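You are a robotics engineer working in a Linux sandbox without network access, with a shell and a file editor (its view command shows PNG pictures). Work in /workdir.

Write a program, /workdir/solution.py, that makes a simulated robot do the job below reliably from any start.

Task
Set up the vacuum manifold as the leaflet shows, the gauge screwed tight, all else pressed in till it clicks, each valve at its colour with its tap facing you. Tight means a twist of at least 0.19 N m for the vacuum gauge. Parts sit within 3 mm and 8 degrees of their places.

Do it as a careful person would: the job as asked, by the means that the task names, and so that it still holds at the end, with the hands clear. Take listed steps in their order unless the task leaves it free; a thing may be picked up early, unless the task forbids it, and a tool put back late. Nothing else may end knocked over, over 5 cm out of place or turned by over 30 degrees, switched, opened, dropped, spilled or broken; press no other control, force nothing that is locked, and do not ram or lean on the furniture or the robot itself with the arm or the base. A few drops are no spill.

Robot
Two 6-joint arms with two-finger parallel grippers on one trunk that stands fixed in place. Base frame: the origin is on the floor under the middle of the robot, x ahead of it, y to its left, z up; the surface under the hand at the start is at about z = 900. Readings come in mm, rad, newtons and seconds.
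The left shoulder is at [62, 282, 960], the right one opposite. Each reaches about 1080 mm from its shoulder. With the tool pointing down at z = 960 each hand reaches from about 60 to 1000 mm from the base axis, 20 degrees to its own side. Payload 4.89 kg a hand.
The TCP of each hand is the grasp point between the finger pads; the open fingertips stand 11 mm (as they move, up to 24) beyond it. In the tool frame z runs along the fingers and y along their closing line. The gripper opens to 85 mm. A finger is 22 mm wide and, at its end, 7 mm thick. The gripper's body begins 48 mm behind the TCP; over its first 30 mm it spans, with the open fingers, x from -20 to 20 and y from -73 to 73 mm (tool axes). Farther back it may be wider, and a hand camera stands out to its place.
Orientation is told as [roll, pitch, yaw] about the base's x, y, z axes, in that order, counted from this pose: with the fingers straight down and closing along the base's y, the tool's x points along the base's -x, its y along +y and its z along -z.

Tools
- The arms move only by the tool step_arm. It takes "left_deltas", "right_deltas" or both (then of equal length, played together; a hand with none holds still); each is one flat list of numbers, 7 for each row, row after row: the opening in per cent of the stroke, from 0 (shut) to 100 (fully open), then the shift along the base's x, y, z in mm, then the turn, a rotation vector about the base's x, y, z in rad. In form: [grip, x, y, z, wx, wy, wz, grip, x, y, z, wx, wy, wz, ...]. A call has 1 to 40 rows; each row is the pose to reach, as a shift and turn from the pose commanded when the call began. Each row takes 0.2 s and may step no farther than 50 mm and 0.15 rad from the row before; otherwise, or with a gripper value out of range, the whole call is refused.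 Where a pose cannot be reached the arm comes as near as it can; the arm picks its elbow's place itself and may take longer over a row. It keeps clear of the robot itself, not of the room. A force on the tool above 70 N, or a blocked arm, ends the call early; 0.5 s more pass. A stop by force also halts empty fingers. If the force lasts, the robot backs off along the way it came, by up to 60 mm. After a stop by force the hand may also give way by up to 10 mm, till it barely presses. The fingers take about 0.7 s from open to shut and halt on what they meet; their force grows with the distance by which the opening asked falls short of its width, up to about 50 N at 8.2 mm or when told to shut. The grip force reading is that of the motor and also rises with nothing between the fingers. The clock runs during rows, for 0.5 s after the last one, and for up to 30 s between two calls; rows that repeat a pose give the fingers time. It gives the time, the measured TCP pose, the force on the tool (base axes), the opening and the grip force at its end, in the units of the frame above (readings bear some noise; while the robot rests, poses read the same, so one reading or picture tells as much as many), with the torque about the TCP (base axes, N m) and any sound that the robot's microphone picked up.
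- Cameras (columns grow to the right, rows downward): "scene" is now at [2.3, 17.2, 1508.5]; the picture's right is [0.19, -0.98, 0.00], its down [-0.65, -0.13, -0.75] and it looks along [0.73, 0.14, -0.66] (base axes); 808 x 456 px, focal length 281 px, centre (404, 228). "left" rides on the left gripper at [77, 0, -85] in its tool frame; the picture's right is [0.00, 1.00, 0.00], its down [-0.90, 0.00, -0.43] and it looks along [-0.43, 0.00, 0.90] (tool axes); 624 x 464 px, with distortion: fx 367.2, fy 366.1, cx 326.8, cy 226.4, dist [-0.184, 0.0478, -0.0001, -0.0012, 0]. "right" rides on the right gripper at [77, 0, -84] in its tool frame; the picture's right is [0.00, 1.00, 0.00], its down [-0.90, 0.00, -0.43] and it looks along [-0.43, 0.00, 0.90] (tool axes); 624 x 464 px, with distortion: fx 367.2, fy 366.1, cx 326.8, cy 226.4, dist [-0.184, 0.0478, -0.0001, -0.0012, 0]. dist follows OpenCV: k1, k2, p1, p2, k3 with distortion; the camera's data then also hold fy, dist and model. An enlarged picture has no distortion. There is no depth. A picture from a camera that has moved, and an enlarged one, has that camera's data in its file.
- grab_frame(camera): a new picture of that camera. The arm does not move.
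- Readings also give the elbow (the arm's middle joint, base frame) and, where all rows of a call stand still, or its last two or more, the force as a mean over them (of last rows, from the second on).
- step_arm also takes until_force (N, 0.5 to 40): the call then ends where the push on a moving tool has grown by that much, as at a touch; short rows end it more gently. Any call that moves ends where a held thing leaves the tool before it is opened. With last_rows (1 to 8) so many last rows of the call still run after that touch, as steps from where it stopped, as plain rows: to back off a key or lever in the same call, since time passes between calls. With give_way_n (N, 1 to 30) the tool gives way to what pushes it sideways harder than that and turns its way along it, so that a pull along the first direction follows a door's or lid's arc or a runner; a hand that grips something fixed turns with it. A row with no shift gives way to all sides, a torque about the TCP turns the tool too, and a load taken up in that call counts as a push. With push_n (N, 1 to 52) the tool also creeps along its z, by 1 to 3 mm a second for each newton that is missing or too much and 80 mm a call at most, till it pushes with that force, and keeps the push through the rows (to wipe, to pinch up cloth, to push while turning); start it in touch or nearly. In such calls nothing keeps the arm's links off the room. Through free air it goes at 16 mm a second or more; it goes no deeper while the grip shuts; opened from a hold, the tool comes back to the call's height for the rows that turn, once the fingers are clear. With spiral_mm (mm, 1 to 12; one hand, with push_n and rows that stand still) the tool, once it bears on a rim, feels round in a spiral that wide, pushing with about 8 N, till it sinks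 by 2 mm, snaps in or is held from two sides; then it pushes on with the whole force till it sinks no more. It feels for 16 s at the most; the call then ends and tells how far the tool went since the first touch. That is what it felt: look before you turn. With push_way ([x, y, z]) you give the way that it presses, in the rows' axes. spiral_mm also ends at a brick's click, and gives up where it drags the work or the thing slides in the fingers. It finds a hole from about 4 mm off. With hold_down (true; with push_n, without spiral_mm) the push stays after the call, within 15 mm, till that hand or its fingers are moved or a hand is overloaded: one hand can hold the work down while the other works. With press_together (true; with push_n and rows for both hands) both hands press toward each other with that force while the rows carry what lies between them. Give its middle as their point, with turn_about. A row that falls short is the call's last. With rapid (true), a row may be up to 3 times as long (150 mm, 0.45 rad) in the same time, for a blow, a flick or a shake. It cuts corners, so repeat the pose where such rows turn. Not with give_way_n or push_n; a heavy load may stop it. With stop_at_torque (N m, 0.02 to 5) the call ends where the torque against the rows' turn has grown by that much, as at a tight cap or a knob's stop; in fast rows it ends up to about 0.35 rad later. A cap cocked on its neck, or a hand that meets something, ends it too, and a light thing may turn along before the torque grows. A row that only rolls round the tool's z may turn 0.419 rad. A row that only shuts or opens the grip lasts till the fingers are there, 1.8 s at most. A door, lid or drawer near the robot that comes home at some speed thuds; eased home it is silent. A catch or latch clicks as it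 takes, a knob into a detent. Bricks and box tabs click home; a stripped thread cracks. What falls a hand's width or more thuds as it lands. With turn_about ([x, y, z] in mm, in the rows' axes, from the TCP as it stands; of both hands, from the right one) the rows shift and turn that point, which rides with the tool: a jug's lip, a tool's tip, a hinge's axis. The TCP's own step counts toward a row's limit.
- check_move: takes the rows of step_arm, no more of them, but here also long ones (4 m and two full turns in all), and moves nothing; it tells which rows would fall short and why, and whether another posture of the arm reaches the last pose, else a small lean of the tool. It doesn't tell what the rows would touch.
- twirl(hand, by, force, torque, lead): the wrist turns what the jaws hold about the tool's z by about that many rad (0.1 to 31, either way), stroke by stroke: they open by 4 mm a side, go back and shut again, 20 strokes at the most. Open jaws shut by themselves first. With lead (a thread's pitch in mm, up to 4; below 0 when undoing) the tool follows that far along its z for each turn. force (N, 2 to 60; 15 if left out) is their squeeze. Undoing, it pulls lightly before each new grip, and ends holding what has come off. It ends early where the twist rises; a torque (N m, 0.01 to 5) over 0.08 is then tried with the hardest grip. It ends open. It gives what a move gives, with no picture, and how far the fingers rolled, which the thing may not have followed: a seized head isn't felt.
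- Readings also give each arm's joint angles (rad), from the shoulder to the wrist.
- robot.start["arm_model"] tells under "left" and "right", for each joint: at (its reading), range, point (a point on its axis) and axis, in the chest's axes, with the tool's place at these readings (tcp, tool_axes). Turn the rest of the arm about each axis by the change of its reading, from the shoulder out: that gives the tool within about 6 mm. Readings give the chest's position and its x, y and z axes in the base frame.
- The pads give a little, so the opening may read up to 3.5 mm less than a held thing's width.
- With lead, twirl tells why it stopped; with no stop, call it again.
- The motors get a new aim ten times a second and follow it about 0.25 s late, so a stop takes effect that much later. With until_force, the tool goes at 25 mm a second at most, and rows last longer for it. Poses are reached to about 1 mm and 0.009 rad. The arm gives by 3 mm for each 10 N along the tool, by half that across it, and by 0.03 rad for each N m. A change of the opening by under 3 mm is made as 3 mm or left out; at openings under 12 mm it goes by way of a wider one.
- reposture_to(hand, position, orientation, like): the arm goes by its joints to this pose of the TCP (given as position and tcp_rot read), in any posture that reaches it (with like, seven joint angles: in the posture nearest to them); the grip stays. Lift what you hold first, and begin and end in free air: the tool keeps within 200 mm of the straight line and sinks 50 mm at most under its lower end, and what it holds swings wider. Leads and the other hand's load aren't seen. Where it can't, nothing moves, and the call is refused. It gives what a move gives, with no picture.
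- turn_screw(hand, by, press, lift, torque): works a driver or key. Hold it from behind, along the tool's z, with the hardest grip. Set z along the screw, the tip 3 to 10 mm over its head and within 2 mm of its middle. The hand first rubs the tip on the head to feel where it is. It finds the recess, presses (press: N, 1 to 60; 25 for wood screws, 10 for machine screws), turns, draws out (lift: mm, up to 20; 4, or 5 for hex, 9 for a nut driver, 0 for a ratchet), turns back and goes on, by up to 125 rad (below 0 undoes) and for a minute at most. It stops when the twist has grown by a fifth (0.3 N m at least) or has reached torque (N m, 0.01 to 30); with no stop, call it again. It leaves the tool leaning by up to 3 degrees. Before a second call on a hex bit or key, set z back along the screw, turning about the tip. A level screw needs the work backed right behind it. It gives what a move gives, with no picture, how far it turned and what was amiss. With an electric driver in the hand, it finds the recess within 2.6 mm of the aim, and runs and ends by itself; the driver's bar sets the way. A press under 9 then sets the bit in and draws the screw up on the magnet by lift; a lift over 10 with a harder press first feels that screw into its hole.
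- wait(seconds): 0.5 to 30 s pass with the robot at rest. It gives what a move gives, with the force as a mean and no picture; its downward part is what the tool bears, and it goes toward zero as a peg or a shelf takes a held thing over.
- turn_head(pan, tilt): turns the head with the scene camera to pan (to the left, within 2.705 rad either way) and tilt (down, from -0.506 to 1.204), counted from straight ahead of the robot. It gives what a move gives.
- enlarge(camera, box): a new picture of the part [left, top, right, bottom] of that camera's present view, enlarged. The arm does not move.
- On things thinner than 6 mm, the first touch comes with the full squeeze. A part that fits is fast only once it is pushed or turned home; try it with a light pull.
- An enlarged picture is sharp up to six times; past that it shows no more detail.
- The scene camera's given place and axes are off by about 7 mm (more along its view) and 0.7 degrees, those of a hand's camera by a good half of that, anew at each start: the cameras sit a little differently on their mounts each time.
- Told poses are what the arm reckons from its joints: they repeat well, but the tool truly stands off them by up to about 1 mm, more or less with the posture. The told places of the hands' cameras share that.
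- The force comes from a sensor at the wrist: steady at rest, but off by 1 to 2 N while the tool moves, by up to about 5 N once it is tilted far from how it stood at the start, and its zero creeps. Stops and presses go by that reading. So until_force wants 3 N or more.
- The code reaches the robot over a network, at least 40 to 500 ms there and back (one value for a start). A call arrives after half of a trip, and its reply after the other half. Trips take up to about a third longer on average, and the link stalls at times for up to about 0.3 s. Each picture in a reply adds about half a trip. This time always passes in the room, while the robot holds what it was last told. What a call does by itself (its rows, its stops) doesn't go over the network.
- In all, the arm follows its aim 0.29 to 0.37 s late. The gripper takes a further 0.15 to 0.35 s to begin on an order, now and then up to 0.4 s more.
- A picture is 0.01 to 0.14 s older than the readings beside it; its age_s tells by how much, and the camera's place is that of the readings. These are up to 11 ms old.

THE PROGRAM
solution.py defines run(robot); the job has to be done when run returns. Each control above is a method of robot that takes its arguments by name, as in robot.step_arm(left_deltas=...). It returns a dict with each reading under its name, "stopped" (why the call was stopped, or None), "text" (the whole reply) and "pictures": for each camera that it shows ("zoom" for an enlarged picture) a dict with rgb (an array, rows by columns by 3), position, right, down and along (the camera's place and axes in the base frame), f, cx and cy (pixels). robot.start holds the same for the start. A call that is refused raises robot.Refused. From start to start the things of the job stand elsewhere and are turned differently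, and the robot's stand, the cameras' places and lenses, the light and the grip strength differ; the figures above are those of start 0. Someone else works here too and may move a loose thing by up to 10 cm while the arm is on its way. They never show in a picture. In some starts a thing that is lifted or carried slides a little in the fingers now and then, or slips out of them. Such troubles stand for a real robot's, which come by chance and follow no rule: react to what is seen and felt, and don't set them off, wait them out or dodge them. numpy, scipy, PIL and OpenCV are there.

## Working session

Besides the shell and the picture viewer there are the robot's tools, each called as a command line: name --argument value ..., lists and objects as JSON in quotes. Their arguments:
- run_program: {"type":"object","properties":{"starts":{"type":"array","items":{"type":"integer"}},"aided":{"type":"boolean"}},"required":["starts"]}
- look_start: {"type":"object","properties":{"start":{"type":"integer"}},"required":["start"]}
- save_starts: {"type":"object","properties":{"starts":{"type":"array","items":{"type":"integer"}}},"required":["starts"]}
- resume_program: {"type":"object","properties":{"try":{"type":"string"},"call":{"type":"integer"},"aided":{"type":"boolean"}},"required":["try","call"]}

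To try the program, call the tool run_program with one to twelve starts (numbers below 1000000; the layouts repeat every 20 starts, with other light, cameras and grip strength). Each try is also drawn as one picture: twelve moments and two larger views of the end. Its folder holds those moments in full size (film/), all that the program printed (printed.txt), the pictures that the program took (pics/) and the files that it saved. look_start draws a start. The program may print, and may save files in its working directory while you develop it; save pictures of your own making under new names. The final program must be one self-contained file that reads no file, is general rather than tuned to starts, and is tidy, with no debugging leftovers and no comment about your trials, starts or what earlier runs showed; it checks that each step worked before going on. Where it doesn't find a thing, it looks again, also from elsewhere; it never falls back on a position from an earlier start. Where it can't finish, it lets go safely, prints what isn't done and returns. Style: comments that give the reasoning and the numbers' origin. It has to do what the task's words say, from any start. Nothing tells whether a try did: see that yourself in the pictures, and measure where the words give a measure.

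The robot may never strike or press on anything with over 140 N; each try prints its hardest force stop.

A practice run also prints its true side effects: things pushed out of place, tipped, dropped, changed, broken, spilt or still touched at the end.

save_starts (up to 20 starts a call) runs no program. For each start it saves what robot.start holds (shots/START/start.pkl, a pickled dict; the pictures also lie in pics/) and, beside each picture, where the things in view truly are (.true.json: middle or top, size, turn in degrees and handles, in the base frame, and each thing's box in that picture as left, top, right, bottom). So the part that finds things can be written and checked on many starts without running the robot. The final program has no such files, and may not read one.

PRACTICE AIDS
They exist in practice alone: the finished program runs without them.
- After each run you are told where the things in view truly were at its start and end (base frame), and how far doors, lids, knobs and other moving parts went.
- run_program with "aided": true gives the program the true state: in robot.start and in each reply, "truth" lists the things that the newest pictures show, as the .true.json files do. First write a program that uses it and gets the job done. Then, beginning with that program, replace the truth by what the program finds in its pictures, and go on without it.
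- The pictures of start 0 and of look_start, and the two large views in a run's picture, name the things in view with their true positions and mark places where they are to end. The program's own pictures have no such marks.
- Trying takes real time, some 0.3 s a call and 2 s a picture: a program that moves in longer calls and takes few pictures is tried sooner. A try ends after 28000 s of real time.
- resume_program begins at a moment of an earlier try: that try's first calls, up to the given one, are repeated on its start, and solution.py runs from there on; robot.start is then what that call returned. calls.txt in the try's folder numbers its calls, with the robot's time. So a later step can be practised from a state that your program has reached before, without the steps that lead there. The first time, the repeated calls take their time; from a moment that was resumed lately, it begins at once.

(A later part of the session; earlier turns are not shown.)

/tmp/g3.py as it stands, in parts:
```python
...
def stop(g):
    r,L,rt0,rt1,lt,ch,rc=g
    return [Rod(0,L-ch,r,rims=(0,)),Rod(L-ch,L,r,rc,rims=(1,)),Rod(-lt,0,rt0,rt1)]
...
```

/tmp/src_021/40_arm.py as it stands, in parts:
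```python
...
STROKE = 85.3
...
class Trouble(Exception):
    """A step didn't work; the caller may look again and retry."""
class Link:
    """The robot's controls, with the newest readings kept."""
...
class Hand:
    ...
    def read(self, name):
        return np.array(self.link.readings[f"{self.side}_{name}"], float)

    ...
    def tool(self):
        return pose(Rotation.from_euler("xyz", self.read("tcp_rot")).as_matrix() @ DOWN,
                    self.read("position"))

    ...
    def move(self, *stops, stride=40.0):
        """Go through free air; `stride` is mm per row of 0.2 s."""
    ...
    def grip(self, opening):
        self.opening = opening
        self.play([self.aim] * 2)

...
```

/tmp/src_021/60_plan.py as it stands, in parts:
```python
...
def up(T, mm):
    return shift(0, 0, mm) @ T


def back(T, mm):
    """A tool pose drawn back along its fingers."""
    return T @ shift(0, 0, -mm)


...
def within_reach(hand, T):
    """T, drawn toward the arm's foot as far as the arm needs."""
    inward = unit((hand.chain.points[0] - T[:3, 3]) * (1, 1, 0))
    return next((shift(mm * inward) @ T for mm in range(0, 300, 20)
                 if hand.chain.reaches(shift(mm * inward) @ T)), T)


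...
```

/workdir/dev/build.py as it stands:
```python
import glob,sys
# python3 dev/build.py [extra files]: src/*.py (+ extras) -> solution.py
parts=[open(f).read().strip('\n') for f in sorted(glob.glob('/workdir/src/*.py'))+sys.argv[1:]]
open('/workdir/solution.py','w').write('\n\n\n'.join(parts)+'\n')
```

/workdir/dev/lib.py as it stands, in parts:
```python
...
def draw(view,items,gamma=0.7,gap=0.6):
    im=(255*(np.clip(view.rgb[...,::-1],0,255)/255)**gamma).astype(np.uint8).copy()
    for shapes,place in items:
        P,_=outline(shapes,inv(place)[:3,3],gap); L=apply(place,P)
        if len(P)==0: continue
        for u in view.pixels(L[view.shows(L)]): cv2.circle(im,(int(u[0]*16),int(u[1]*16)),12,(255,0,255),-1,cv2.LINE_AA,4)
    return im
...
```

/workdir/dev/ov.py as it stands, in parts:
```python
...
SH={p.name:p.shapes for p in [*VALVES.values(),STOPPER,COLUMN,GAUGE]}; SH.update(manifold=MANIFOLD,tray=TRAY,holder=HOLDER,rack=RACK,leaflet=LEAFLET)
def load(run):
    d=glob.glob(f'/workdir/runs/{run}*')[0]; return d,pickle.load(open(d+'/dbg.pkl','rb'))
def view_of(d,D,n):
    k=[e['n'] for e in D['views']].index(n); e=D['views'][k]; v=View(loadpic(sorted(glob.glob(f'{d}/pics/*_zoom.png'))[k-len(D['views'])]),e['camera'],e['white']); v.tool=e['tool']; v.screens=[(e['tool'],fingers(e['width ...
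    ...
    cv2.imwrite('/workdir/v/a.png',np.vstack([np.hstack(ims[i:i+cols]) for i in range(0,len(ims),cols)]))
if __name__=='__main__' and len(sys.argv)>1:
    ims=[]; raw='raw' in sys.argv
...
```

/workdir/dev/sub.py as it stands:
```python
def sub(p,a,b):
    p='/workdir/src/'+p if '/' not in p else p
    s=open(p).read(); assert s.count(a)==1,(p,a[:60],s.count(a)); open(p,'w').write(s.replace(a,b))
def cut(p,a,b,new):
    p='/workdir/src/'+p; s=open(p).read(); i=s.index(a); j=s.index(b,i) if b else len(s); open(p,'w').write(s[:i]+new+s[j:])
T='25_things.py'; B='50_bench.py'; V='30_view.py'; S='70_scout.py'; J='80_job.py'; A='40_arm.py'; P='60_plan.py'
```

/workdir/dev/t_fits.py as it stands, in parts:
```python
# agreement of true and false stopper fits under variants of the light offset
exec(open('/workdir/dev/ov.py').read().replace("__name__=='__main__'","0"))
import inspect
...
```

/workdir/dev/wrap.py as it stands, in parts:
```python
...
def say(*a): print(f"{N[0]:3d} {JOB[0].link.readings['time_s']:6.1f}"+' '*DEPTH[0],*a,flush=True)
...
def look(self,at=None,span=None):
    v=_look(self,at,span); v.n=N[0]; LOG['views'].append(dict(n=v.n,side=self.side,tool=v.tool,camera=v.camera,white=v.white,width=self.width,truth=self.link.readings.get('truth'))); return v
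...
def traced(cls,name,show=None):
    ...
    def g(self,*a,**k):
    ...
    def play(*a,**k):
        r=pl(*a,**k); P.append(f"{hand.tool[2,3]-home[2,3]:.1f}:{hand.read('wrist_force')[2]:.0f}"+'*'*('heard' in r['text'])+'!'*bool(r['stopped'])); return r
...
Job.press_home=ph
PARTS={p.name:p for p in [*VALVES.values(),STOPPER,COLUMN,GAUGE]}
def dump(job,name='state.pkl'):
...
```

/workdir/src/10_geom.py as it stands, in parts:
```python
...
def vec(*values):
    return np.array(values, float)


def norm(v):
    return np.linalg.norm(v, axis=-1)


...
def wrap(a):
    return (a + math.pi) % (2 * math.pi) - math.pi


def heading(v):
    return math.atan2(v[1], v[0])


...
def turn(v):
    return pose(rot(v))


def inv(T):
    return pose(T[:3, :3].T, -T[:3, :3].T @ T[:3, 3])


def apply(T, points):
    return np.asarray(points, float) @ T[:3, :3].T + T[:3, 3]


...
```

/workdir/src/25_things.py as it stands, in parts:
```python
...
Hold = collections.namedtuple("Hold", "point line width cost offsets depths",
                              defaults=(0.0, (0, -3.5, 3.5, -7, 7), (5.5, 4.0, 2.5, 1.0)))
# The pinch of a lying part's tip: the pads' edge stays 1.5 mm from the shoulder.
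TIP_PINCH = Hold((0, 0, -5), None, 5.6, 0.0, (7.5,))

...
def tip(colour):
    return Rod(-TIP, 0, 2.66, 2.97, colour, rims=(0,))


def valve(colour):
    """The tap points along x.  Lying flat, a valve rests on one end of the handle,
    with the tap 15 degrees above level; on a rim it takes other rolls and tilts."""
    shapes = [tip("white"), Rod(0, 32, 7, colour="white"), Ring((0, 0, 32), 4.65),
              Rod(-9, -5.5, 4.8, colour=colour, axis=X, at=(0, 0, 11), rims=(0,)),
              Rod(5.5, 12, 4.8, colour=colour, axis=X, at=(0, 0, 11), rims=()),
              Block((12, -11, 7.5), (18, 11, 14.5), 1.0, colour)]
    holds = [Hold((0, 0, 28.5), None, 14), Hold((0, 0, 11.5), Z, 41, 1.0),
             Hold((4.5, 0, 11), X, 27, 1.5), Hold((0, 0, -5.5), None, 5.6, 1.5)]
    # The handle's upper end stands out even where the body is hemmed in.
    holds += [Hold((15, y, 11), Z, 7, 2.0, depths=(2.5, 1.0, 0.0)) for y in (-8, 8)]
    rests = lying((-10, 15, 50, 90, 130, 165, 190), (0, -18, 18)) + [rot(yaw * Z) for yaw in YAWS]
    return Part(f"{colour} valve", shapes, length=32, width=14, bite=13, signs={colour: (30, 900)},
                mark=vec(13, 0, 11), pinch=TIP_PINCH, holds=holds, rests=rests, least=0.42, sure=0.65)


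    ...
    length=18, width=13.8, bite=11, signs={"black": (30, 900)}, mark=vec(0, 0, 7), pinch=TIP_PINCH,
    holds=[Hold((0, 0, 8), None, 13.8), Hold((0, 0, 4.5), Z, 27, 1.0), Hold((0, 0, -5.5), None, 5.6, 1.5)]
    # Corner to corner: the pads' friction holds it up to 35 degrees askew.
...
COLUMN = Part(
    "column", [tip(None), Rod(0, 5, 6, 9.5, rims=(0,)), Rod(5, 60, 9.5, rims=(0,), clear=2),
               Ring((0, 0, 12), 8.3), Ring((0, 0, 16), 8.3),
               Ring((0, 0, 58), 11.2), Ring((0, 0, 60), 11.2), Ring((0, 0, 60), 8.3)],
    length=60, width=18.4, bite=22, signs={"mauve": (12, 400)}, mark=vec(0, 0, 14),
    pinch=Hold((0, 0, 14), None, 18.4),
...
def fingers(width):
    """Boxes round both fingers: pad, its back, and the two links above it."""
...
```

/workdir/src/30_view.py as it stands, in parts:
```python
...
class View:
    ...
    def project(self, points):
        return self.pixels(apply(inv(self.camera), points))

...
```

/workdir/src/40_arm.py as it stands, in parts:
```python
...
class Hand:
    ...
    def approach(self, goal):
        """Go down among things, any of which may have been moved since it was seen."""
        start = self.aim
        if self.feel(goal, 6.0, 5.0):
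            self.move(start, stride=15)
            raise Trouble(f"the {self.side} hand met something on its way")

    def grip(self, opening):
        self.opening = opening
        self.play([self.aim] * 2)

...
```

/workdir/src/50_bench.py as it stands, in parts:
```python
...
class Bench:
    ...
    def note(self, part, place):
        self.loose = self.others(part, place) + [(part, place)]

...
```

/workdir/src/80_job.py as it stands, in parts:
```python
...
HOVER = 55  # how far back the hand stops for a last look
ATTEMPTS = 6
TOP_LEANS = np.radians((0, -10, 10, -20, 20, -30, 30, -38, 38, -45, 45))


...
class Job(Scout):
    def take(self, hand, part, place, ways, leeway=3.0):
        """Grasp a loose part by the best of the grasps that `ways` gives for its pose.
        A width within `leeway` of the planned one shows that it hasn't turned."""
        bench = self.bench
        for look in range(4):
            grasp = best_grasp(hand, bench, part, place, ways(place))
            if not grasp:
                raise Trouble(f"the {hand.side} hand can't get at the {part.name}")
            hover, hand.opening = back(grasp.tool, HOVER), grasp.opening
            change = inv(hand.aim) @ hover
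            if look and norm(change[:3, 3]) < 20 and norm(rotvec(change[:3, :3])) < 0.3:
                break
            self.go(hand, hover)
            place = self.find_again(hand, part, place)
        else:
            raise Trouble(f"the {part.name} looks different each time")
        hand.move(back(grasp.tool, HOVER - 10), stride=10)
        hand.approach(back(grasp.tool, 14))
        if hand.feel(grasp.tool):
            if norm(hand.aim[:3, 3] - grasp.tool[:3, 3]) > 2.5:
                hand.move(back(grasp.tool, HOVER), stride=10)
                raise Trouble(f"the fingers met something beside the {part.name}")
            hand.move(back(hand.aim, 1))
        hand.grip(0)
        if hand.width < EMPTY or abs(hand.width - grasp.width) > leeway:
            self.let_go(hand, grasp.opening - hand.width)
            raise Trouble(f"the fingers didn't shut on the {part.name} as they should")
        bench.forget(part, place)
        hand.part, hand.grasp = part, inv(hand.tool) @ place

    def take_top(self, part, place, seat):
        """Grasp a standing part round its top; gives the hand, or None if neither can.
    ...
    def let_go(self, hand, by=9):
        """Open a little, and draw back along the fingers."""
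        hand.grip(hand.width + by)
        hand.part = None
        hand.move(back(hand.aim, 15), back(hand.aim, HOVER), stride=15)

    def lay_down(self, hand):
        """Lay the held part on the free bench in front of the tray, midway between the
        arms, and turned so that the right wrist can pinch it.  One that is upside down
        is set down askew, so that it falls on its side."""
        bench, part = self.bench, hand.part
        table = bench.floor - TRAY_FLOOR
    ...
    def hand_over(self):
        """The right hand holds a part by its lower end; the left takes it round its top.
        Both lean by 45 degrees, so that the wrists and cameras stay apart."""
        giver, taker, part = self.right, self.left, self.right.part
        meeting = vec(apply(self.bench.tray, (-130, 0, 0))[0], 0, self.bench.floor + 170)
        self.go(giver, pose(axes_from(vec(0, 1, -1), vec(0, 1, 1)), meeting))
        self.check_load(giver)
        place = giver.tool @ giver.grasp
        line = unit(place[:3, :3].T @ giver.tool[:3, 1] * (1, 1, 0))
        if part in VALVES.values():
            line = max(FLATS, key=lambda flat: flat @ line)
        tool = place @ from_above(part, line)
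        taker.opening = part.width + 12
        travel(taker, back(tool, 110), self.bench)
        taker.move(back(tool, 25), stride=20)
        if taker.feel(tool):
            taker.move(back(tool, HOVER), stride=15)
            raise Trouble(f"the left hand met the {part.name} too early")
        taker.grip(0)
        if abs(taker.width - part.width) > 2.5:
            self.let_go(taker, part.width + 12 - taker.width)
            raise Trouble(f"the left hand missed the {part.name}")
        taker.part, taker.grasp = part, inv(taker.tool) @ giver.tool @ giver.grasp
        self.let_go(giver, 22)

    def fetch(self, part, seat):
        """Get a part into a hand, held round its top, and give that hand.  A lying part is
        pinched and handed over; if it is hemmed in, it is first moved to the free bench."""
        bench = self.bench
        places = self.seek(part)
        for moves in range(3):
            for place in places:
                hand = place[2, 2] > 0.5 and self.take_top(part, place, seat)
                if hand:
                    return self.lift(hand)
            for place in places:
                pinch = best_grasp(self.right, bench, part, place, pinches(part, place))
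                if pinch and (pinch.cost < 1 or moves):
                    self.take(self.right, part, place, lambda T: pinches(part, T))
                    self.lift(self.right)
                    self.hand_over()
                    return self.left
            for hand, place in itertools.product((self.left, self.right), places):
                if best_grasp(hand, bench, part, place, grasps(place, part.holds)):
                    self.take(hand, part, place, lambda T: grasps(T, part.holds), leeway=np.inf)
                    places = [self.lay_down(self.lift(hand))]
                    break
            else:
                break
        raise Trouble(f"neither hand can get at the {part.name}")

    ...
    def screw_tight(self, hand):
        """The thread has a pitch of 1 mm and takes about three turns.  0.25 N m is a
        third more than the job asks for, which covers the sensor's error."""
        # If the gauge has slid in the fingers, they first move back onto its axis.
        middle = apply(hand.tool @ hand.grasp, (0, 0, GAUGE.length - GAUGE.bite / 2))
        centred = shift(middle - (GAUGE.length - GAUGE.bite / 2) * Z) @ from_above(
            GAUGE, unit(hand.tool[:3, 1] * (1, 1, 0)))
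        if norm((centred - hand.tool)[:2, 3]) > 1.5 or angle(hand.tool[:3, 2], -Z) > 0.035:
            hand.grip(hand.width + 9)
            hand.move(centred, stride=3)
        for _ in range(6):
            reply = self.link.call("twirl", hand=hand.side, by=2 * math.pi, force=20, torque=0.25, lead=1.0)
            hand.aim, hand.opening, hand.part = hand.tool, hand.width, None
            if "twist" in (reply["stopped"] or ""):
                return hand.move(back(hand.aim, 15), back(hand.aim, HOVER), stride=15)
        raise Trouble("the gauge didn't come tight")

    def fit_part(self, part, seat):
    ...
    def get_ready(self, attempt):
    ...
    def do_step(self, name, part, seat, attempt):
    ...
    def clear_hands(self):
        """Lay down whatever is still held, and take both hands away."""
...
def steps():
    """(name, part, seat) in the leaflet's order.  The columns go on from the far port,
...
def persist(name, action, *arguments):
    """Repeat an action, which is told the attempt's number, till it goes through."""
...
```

```bash
cd /workdir && grep -l thud runs/02[34]*/log.txt | xargs -I{} sh -c 'echo {} $(grep thud {} | cut -c1-50)' | sed 's/  */ /g'; for s in runs/02[34]_*; do echo ${s##*_} $(grep -h "load w[56]\." $s/log.txt | sed 's/.*w[56]\.. \[ *//' | awk '{printf "%s/%s ", $1, substr($3,1,4)}') "d:" $(grep -A1 "hand_over" $s/log.txt | grep check_load | sed 's/.*d \[//; s/\].*//' | awk '{printf "%.1f ", sqrt($1*$1+$2*$2+$3*$3)}'); done; python3 - <<'E'
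exec(open('/workdir/dev/ov.py').read().replace("__name__=='__main__'","0"))
ims=[]
for run,n in(('024_start47',208),('024_start50',332)):
    d,D=load(run); v=view_of(d,D,n); F=[f for f in D['fits'] if f['n']==n]; f=max(F,key=lambda f:f['score']); print([(round(g['score'],2),g['T'][:3,3].round(1)) for g in F if g['score']>.45])
    c=v.project(apply(f['T'],(0,0,10))); big=draw(v,[(SH[f['name']],inv(v.camera)@f['T'])],gap=1.5)
    ims.append(cv2.resize(big[int(c[1])-120:int(c[1])+120,int(c[0])-110:int(c[0])+90],None,fx=3,fy=3,interpolation=cv2.INTER_CUBIC))
cv2.imwrite('v/a.png',np.hstack(ims))
E
```

```text
runs/024_start47/log.txt 221 540.9 . step_arm right ['heard: thud'] [
runs/024_start50/log.txt 345 844.4 . step_arm right ['heard: thud, th
start41 12.67/18.8 13.09/18.8 12.32/19.9 12.89/20.4 d: 0.4 0.9 0.6 1.0
start42 12.09/18.5 13.11/19.0 13.64/18.9 12.4/18.5 13.8/18.3 12.3/18.1 d: 0.9 0.7 0.2 1.1 0.6 1.5
start43 12.46/18.4 13.05/18.5 11.64/19.3 13.05/19.8 12.53/18.9 d: 0.4 0.3 0.8 1.4 0.9
start44 12.56/18.4 12.62/18.0 12.19/18.8 11.6/18.8 12.47/19.1 d: 1.4 1.0 0.7 0.5 0.9
start45 12.62/19.2 12.19/18.7 12.57/18.3 12.17/18.3 12.4/18.4 d: 0.5 0.4 0.9 0.2 1.0
start46 12.48/19.5 11.97/19.1 13.09/20.0 12.09/19.4 13.07/19.1 12.89/19.4 d: 0.6 0.1 0.3 0.2 0.3 0.2
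start47 12.49/19.6 12.79/19.1 11.96/19.4 12.5/18.4 12.55/18.8 d: 1.1 1.1 1.1 1.1 1.2
start48 12.42/19.1 12.78/19.3 13.46/19.8 12.98/19.1 13.63/20.1 11.33/19.5 d: 1.3 1.7 1.5 1.0 1.3 0.9
start49 11.82/18.4 12.66/19.1 12.96/20.0 12.76/18.8 12.72/20.1 13.05/19.2 d: 0.5 1.1 0.8 0.4 0.6 0.8
start50 12.23/19.0 11.66/18.8 11.39/19.2 12.59/18.7 12.97/18.0 12.35/18.6 d: 1.1 0.6 0.9 1.3 1.0 1.1
start52 12.11/19.6 12.52/18.6 12.1/18.9 13.02/18.6 12.82/18.4 d: 0.3 0.5 0.5 0.3 0.5
start54 12.39/18.1 12.15/18.3 12.43/19.7 12.08/19.0 13.02/19.4 d: 0.9 0.5 0.5 0.9 0.6
[(0.53, array([430.1, -10.6, 908.4])), (0.53, array([430.1, -10.6, 908.4])), (0.53, array([430.1, -10.6, 908.4]))]
[(0.61, array([546.6,  -2.2, 907.5])), (0.62, array([546.6,  -2.2, 907.5])), (0.62, array([546.6,  -2.2, 907.5])), (0.61, array([546.6,  -2.2, 907.7]))]
```

View /workdir/v/a.png

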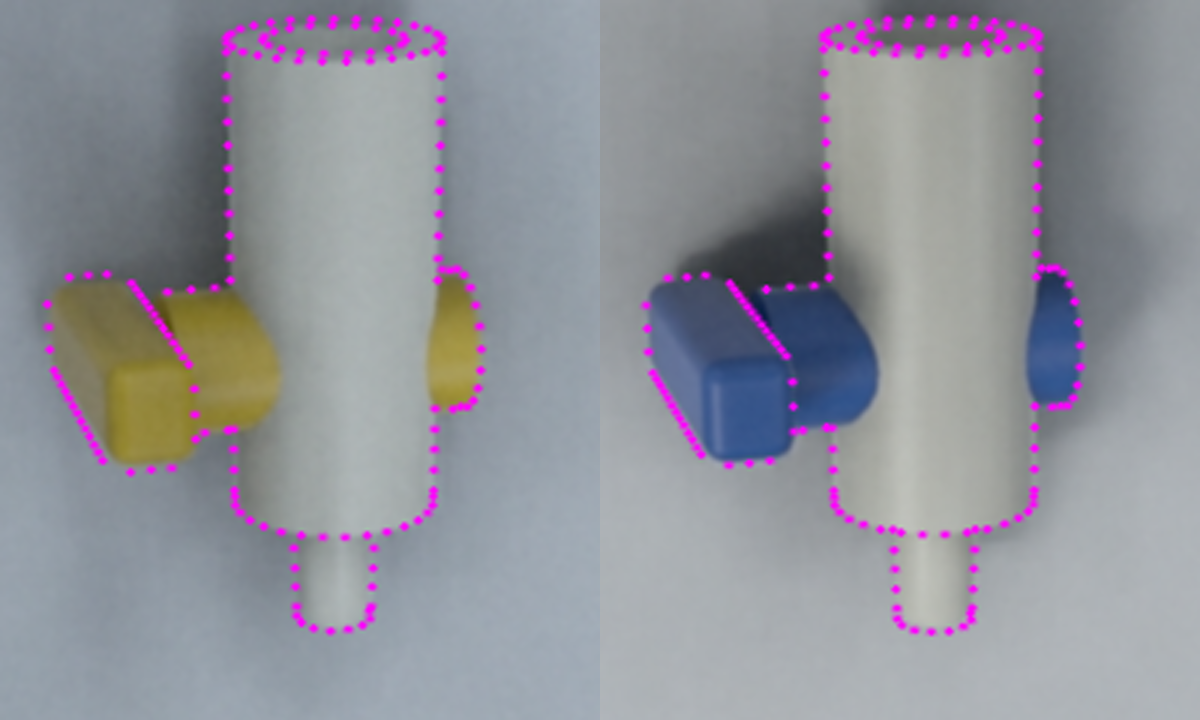

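```bash
cd /workdir && python3 - <<'E'
exec(open('/workdir/dev/sub.py').read())
sub(T,'''# The pinch of a lying part's tip: the pads' edge stays 1.5 mm from the shoulder.
TIP_PINCH = Hold((0, 0, -5), None, 5.6, 0.0, (7.5,))''','''# The pinch of a lying part's tip.  The pads' edge stays 2.3 mm from the shoulder: four
# times the error with which camera and arm together place it.
TIP_PINCH = Hold((0, 0, -5), None, 5.6, 0.0, (8.3,))
BY_TIP = TIP_PINCH._replace(cost=1.5, offsets=(-8.3, 8.3))  # the same, either way round''')
sub(T,'Hold((4.5, 0, 11), X, 27, 1.5), Hold((0, 0, -5.5), None, 5.6, 1.5)]','Hold((4.5, 0, 11), X, 27, 1.5), BY_TIP]')
sub(T,'Z, 27, 1.0), Hold((0, 0, -5.5), None, 5.6, 1.5)]','Z, 27, 1.0), BY_TIP]')
sub(A,'''            self.move(start, stride=15)
            raise Trouble(f"the {self.side} hand met something on its way")
''','''            self.back_off(start)
            raise Trouble(f"the {self.side} hand met something on its way")

    def back_off(self, goal):
        """After a touch.  Empty fingers first open a little, as they may have wedged
        something between them, and would carry it off."""
        if not self.part:
            self.grip(self.opening + 6)
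        self.move(goal, stride=10)
''')
sub(A,'''        self.opening = opening
        self.play''','''        self.opening = min(opening, STROKE)
        self.play''')
sub(J,'hand.move(back(grasp.tool, HOVER), stride=10)\n                raise','hand.back_off(back(grasp.tool, HOVER))\n                raise')
sub(J,'taker.move(back(tool, HOVER), stride=15)','taker.back_off(back(tool, HOVER))')
sub(J,'''        """Open a little, and draw back along the fingers."""
        hand.grip(hand.width + by)
        hand.part = None
        hand.move(back(hand.aim, 15), back(hand.aim, HOVER), stride=15)
''','''        hand.grip(hand.width + by)
        hand.part = None
        self.draw_back(hand)

    def draw_back(self, hand):
        """Along the fingers till they are clear of the deepest hold, and then on as far as
        a stretched arm can."""
        hand.move(back(hand.aim, COLUMN.bite + 5), within_reach(hand, back(hand.aim, HOVER)), stride=15)
''')
sub(J,'return hand.move(back(hand.aim, 15), back(hand.aim, HOVER), stride=15)','return self.draw_back(hand)')
sub(J,'(pinch.cost < 1 or moves)','(pinch.cost < 1.1 or moves)')
E
cat > dev/x8.py <<'E'
def main(robot):
    job=Job(robot); job.get_ready(0); name,part,seat=next(steps()); job.do_step(name,part,seat,0)
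    hand=job.right; place=job.bench.manifold@seat
    def truth():
        hand.look(); t={e['name']:e for e in job.link.readings['truth']}
        return [(k,[v for kk,v in e.items() if 'turn' in kk]) for k,e in t.items() if k in('vacuum gauge','vacuum manifold')]
    print('after twirl',truth()); job.bench.fitted.clear(); job.bench.note(part,place); job.take_top(part,place,seat)
    A=hand.aim; t0=hand.read('torque')[2]
    for k in range(1,16):
        hand.play([A@turn(0.012*k*Z)]*3); print('TW',k,round(math.degrees(heading(hand.tool[:3,0])-heading(A[:3,0])),2),round(hand.read('torque')[2]-t0,3),truth())
        if abs(hand.read('torque')[2]-t0)>.4: break
    hand.play([up(hand.tool,0)]*2); job.let_go(hand); print('end',truth())
E
python3 dev/build.py dev/wrap.py dev/x8.py
```

```text
(no output)
```

run_program --starts '[46,43]' --aided true

```text
start 46: the program ran to its end; ended at 229 s after 96 calls; force stops 0; side effects: none; picture: runs/026_start46/film.png
truly, at the start (base frame, mm): vacuum gauge middle [707.0, -298.0, 950.0], turned -90.0 degrees; luer stopper middle [580.0, 365.0, 911.0], turned -143.0 degrees; luer stopper middle [831.0, 325.0, 911.0], turned -14.0 degrees; red luer valve middle [778.0, 387.0, 912.0], turned 175.0 degrees; yellow luer valve middle [632.0, 466.0, 916.0], turned -64.0 degrees; green luer valve middle [759.0, 452.0, 912.0], turned 112.0 degrees; blue luer valve middle [624.0, 299.0, 912.0], turned 148.0 degrees; binding column middle [672.0, -190.0, 942.0], turned -90.0 degrees; binding column middle [672.0, -240.0, 942.0], turned -90.0 degrees; binding column middle [742.0, -190.0, 942.0], turned -90.0 degrees; binding column middle [742.0, -240.0, 942.0], turned -90.0 degrees; valve holder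 middle [707.0, 360.0, 912.0], turned -90.0 degrees; vacuum manifold middle [657.0, 58.0, 934.0], turned -90.0 degrees; manifold tray middle [707.0, 60.0, 906.0], turned -90.0 degrees
truly, at the end (base frame, mm): vacuum gauge middle [660.0, -54.0, 977.0], turned -90.0 degrees; luer stopper middle [581.0, 364.0, 911.0], turned -47.0 degrees; luer stopper middle [831.0, 324.0, 911.0], turned -101.0 degrees; red luer valve middle [778.0, 387.0, 912.0], turned 175.0 degrees; yellow luer valve middle [632.0, 466.0, 916.0], turned -64.0 degrees; green luer valve middle [759.0, 452.0, 912.0], turned 112.0 degrees; blue luer valve middle [624.0, 299.0, 912.0], turned 148.0 degrees; binding column middle [672.0, -190.0, 942.0], turned -90.0 degrees; binding column middle [672.0, -240.0, 942.0], turned -90.0 degrees; binding column middle [742.0, -190.0, 942.0], turned -90.0 degrees; binding column middle [742.0, -240.0, 942.0], turned -90.0 degrees; vacuum manifold middle [657.0, 58.0, 934.0], turned -90.0 degrees; manifold tray middle [707.0, 60.0, 906.0], turned -90.0 degrees; column holder middle [707.0, -240.0, 921.0], turned -90.0 degrees; sealing film box middle [1075.0, -130.0, 962.0], turned 84.0 degrees; valve holder middle [707.0, 360.0, 912.0], turned -90.0 degrees
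truly, parts that move: rear unit fourth drawer slides from 0 (shut) to 300 (open) mm: 0 at the start, 0 to 0 on the way, 0 at the end

cpu 30

start 43: the program ran to its end; ended at 237 s after 93 calls; force stops 0; side effects: none; picture: runs/026_start43/film.png
truly, at the start (base frame, mm): vacuum gauge middle [757.0, -198.0, 950.0], turned -90.0 degrees; luer stopper middle [877.0, 452.0, 911.0], turned -121.0 degrees; luer stopper middle [823.0, 442.0, 911.0], turned -8.0 degrees; red luer valve middle [851.0, 358.0, 912.0], turned -59.0 degrees; yellow luer valve middle [718.0, 515.0, 931.0], turned -90.0 degrees; green luer valve middle [842.0, 518.0, 912.0], turned 132.0 degrees; blue luer valve middle [690.0, 452.0, 917.0], turned -144.0 degrees; binding column middle [722.0, -90.0, 942.0], turned -90.0 degrees; binding column middle [722.0, -140.0, 942.0], turned -90.0 degrees; binding column middle [792.0, -90.0, 942.0], turned -90.0 degrees; binding column middle [792.0, -140.0, 942.0], turned -90.0 degrees; vacuum manifold middle [707.0, 158.0, 934.0], turned -90.0 degrees; manifold tray middle [757.0, 160.0, 906.0], turned -90.0 degrees
truly, at the end (base frame, mm): vacuum gauge middle [711.0, 45.0, 977.0], turned -90.0 degrees; luer stopper middle [877.0, 452.0, 911.0], turned -121.0 degrees; luer stopper middle [823.0, 442.0, 911.0], turned -8.0 degrees; red luer valve middle [851.0, 358.0, 912.0], turned -59.0 degrees; yellow luer valve middle [718.0, 515.0, 931.0], turned -90.0 degrees; green luer valve middle [842.0, 518.0, 912.0], turned 132.0 degrees; blue luer valve middle [690.0, 452.0, 917.0], turned -143.0 degrees; binding column middle [722.0, -90.0, 942.0], turned -90.0 degrees; binding column middle [722.0, -140.0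, 942.0], turned -90.0 degrees; binding column middle [792.0, -90.0, 942.0], turned -90.0 degrees; binding column middle [792.0, -140.0, 942.0], turned -90.0 degrees; vacuum manifold middle [707.0, 157.0, 934.0], turned -90.0 degrees; manifold tray middle [757.0, 160.0, 906.0], turned -90.0 degrees; column holder middle [757.0, -140.0, 921.0], turned -90.0 degrees; sealing film box middle [1125.0, -30.0, 962.0], turned 84.0 degrees; valve holder middle [757.0, 460.0, 912.0], turned -90.0 degrees
truly, parts that move: rear unit fourth drawer slides from 0 (shut) to 300 (open) mm: 0 at the start, 0 to 0 on the way, 0 at the end; film box flap turns from 0 (shut) to 120 (open) degrees: 16 at the start, 16 to 16 on the way, 16 at the end

cpu 30
```

```bash
cd /workdir && grep -h "^TW\|^after\|^end\|Error\|twirl" runs/026_start4[63]/log.txt | sed "s/vacuum //g; s/  */ /g" | cut -c1-140
```

```text
 55 201.6 . twirl right the twist at the wrist rose to the torque asked for [] [711.1, 45.0, 1006.5] [-0.2, 0.6, 0.1]
after twirl [('gauge', []), ('manifold', [])]
TW 1 -0.03 0.25 [('gauge', []), ('manifold', [])]
TW 2 -0.49 0.33 [('gauge', []), ('manifold', [])]
TW 3 -1.41 0.34 [('gauge', []), ('manifold', [])]
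TW 4 -2.04 0.33 [('gauge', []), ('manifold', [])]
TW 5 -2.61 0.34 [('gauge', []), ('manifold', [])]
TW 6 -3.53 0.27 [('gauge', []), ('manifold', [])]
TW 7 -4.04 0.31 [('gauge', []), ('manifold', [])]
TW 8 -4.9 0.34 [('gauge', []), ('manifold', [])]
TW 9 -5.42 0.33 [('gauge', []), ('manifold', [])]
TW 10 -6.33 0.34 [('gauge', []), ('manifold', [])]
TW 11 -6.62 0.33 [('gauge', []), ('manifold', [])]
TW 12 -6.73 0.79 [('gauge', []), ('manifold', [])]
end [('gauge', []), ('manifold', [])]
 56 193.2 . twirl right the twist at the wrist rose to the torque asked for [] [660.4, -53.8, 1005.5] [-0.5, 0.0, -0.2]
after twirl [('gauge', []), ('manifold', [])]
TW 1 -0.07 0.21 [('gauge', []), ('manifold', [])]
TW 2 -0.59 0.33 [('gauge', []), ('manifold', [])]
TW 3 -1.5 0.33 [('gauge', []), ('manifold', [])]
TW 4 -1.9 0.32 [('gauge', []), ('manifold', [])]
TW 5 -2.88 0.34 [('gauge', []), ('manifold', [])]
TW 6 -3.28 0.33 [('gauge', []), ('manifold', [])]
TW 7 -4.31 0.34 [('gauge', []), ('manifold', [])]
TW 8 -4.71 0.33 [('gauge', []), ('manifold', [])]
TW 9 -5.69 0.31 [('gauge', []), ('manifold', [])]
TW 10 -6.09 0.34 [('gauge', []), ('manifold', [])]
TW 11 -6.89 0.33 [('gauge', []), ('manifold', [])]
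TW 12 -7.69 0.33 [('gauge', []), ('manifold', [])]
TW 13 -8.04 0.44 [('gauge', []), ('manifold', [])]
end [('gauge', []), ('manifold', [])]
```

```bash
cd /workdir && grep -c "crack" runs/026*/log.txt; python3 - <<'E'
exec(open('/workdir/dev/sub.py').read())
sub(J,'''        """The thread has a pitch of 1 mm and takes about three turns.  0.25 N m is a
        third more than the job asks for, which covers the sensor's error."""''','''        """The thread has a pitch of 1 mm and runs freely for about three turns."""''')
sub(J,'force=20, torque=0.25, lead=1.0)','force=20, torque=TIGHT, lead=1.0)')
sub(J,'''            if "twist" in (reply["stopped"] or ""):
                return self.draw_back(hand)
        raise Trouble("the gauge didn't come tight")
''','''            if "twist" in (reply["stopped"] or "") and self.nip_up(hand) > TIGHT:
                return self.draw_back(hand)
        raise Trouble("the gauge didn't come tight")

    def nip_up(self, hand):
        """Turn the gauge through the last 0.12 rad, in which its seal drags with 0.33 N m,
        up to its stop.  There each step adds some 0.15 N m.  Gives the most twist read."""
        start, opening, rest, twist = hand.aim, hand.opening, hand.read("torque")[2], 0.0
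        hand.grip(0)
        for roll in np.arange(0.006, 0.18, 0.006):
            reply = hand.play([start @ turn(roll * Z)] * 2)
            twist = max(twist, hand.read("torque")[2] - rest)
            if twist > 0.44 or reply["stopped"]:
                break
        hand.grip(opening)
        return twist
''')
sub(J,'ATTEMPTS = 6\n','ATTEMPTS = 6\nTIGHT = 0.25  # N m: a third more than the job asks for, which covers the sensor\'s error\n')
w=open('dev/wrap.py').read()
w=w.replace("PARTS={p.name","traced(Job,'nip_up',lambda s,r,h:say('  twist',round(r,2),h.tool[:3,3]))\nPARTS={p.name",1)
open('dev/wrap.py','w').write(w)
E
cat dev/x6.py; cat dev/t_rec.py
```

```text
runs/026_start43/log.txt:0
runs/026_start46/log.txt:0
# fault injection: my own fingers open in mid-carry, to exercise the recovery
ARM=[None]; _c2=Link.call
def c2(self,name,**k):
    if ARM[0] and name=='step_arm':
        part,frac=ARM[0]
        for h in (JOB[0].left,JOB[0].right):
            r=k.get(h.side+'_deltas')
            if r and h.part is part and norm(vec(*r[-6:-4]))>90:
                n=len(r)//7
                for i in range(max(int(n*frac)-2,0),n): r[7*i]=min(100,100*(h.width+14)/STROKE)
                ARM[0]=None; say('INJECT',part.name,n)
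    return _c2(self,name,**k)
Link.call=c2
def main(robot):
    j=Job(robot); b=j.bench; rng=np.random.default_rng(int(robot.start['pictures']['left']['rgb'].sum())%1000)
    persist('look',j.get_ready); S={n:(n,p,s) for n,p,s in steps()}
    ARM[0]=GAUGE,rng.uniform(.15,.6); persist('gauge',j.do_step,*S['the gauge'])
    k=next(n for n,c in enumerate(PORT_COLOURS,1) if c!='black' and any(T[2,2]>.9 for T in b.places(VALVES[c])))
    persist('valve',j.do_step,*S[f'the valve in port {k}'])
    ARM[0]=COLUMN,rng.uniform(.15,.8); pl=Bench.places; sk=Scout.seek
    def seek(self,part):
        if not ARM[0]: Bench.places=lambda s,p:[T for T in pl(s,p) if not s.in_rack(p,T)]
        try: return sk(self,part)
        finally: Bench.places=pl
    Job.seek=seek
    persist('column',j.do_step,*S[f'the column on valve {k}']); j.clear_hands()
import sys; A_=sys.argv[1:]; sys.argv=['x']
exec(open('/workdir/dev/ov.py').read())
def state(d,n):
    dumps=sorted((int(f.split('/s')[-1][:-4]),f) for f in glob.glob(d+'/s[0-9]*.pkl')); return bench_of(([f for k,f in dumps if k<=n] or [dumps[0][1]])[-1])
ims=[]
for a in A_:
    if not a.isdigit():
        if a in PARTS: part=PARTS[a]
        else: d,D=load(a)
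        continue
    n=int(a); v=view_of(d,D,n); b=state(d,n); b.loose=[(p,T) for p,T in b.loose if p is not part or b.in_rack(p,T)]; v.screens+=b.screens(); t=time.time()
    P=list(b.sightings(v,part)); R=[b.spot(v,part,p) for p in P] if v.f>400 else []
    print(n,f'{time.time()-t:.1f}s',len(P),[f'{s:.2f} '+desc(part,T) for s,T in R if s>.25] if v.f>400 else [v.at_height(p,b.floor+12)[:2].round().tolist() for p in P])
    ims.append(label(draw(v,[(part.shapes,inv(v.camera)@T) for s,T in R if s>.3],gap=1.5),n))
sheet(ims[:9],3,560)
```

```bash
cd /workdir && cat > dev/x9.py <<'E'
# fault injection in a whole job: my own fingers open while lifting or carrying
ARM=[None]; _c2=Link.call
def c2(self,name,**k):
    if ARM[0] and name=='step_arm':
        part,where,frac=ARM[0]
        for h in (JOB[0].left,JOB[0].right):
            r=k.get(h.side+'_deltas')
            if r and h.part is part and (r[-4]>50 and norm(vec(*r[-6:-4]))<1 if where=='lift' else norm(vec(*r[-6:-4]))>90):
                n=len(r)//7; i0=max(int(n*frac)-2,0) if where=='carry' else 3
                for i in range(i0,n): r[7*i]=min(100,100*(h.width+14)/STROKE)
                del r[7*(i0+4):]
                ARM[0]=None; _c2(self,name,**k); rep=_c2(self,'wait',seconds=1.0); rep['stopped']='INJECTED'; say('INJECT',part.name,where,h.tool[:3,3]); return rep
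    return _c2(self,name,**k)
Link.call=c2
def main(robot):
    j=Job(robot); rng=np.random.default_rng(int(robot.start['pictures']['left']['rgb'].sum())%1000)
    persist('look',j.get_ready)
    for name,part,seat in steps():
        if name in DROPS: ARM[0]=part,rng.choice(['lift','carry','carry']),rng.uniform(.2,.95)
        try: persist(name,j.do_step,name,part,seat)
        except Trouble as t:
            print('Not done',name)
            if part is COLUMN: break
            j.clear_hands()
    j.clear_hands()
DROPS=('the gauge','the column on valve 4')
E
python3 dev/build.py dev/wrap.py dev/x9.py
```

```text
(no output)
```

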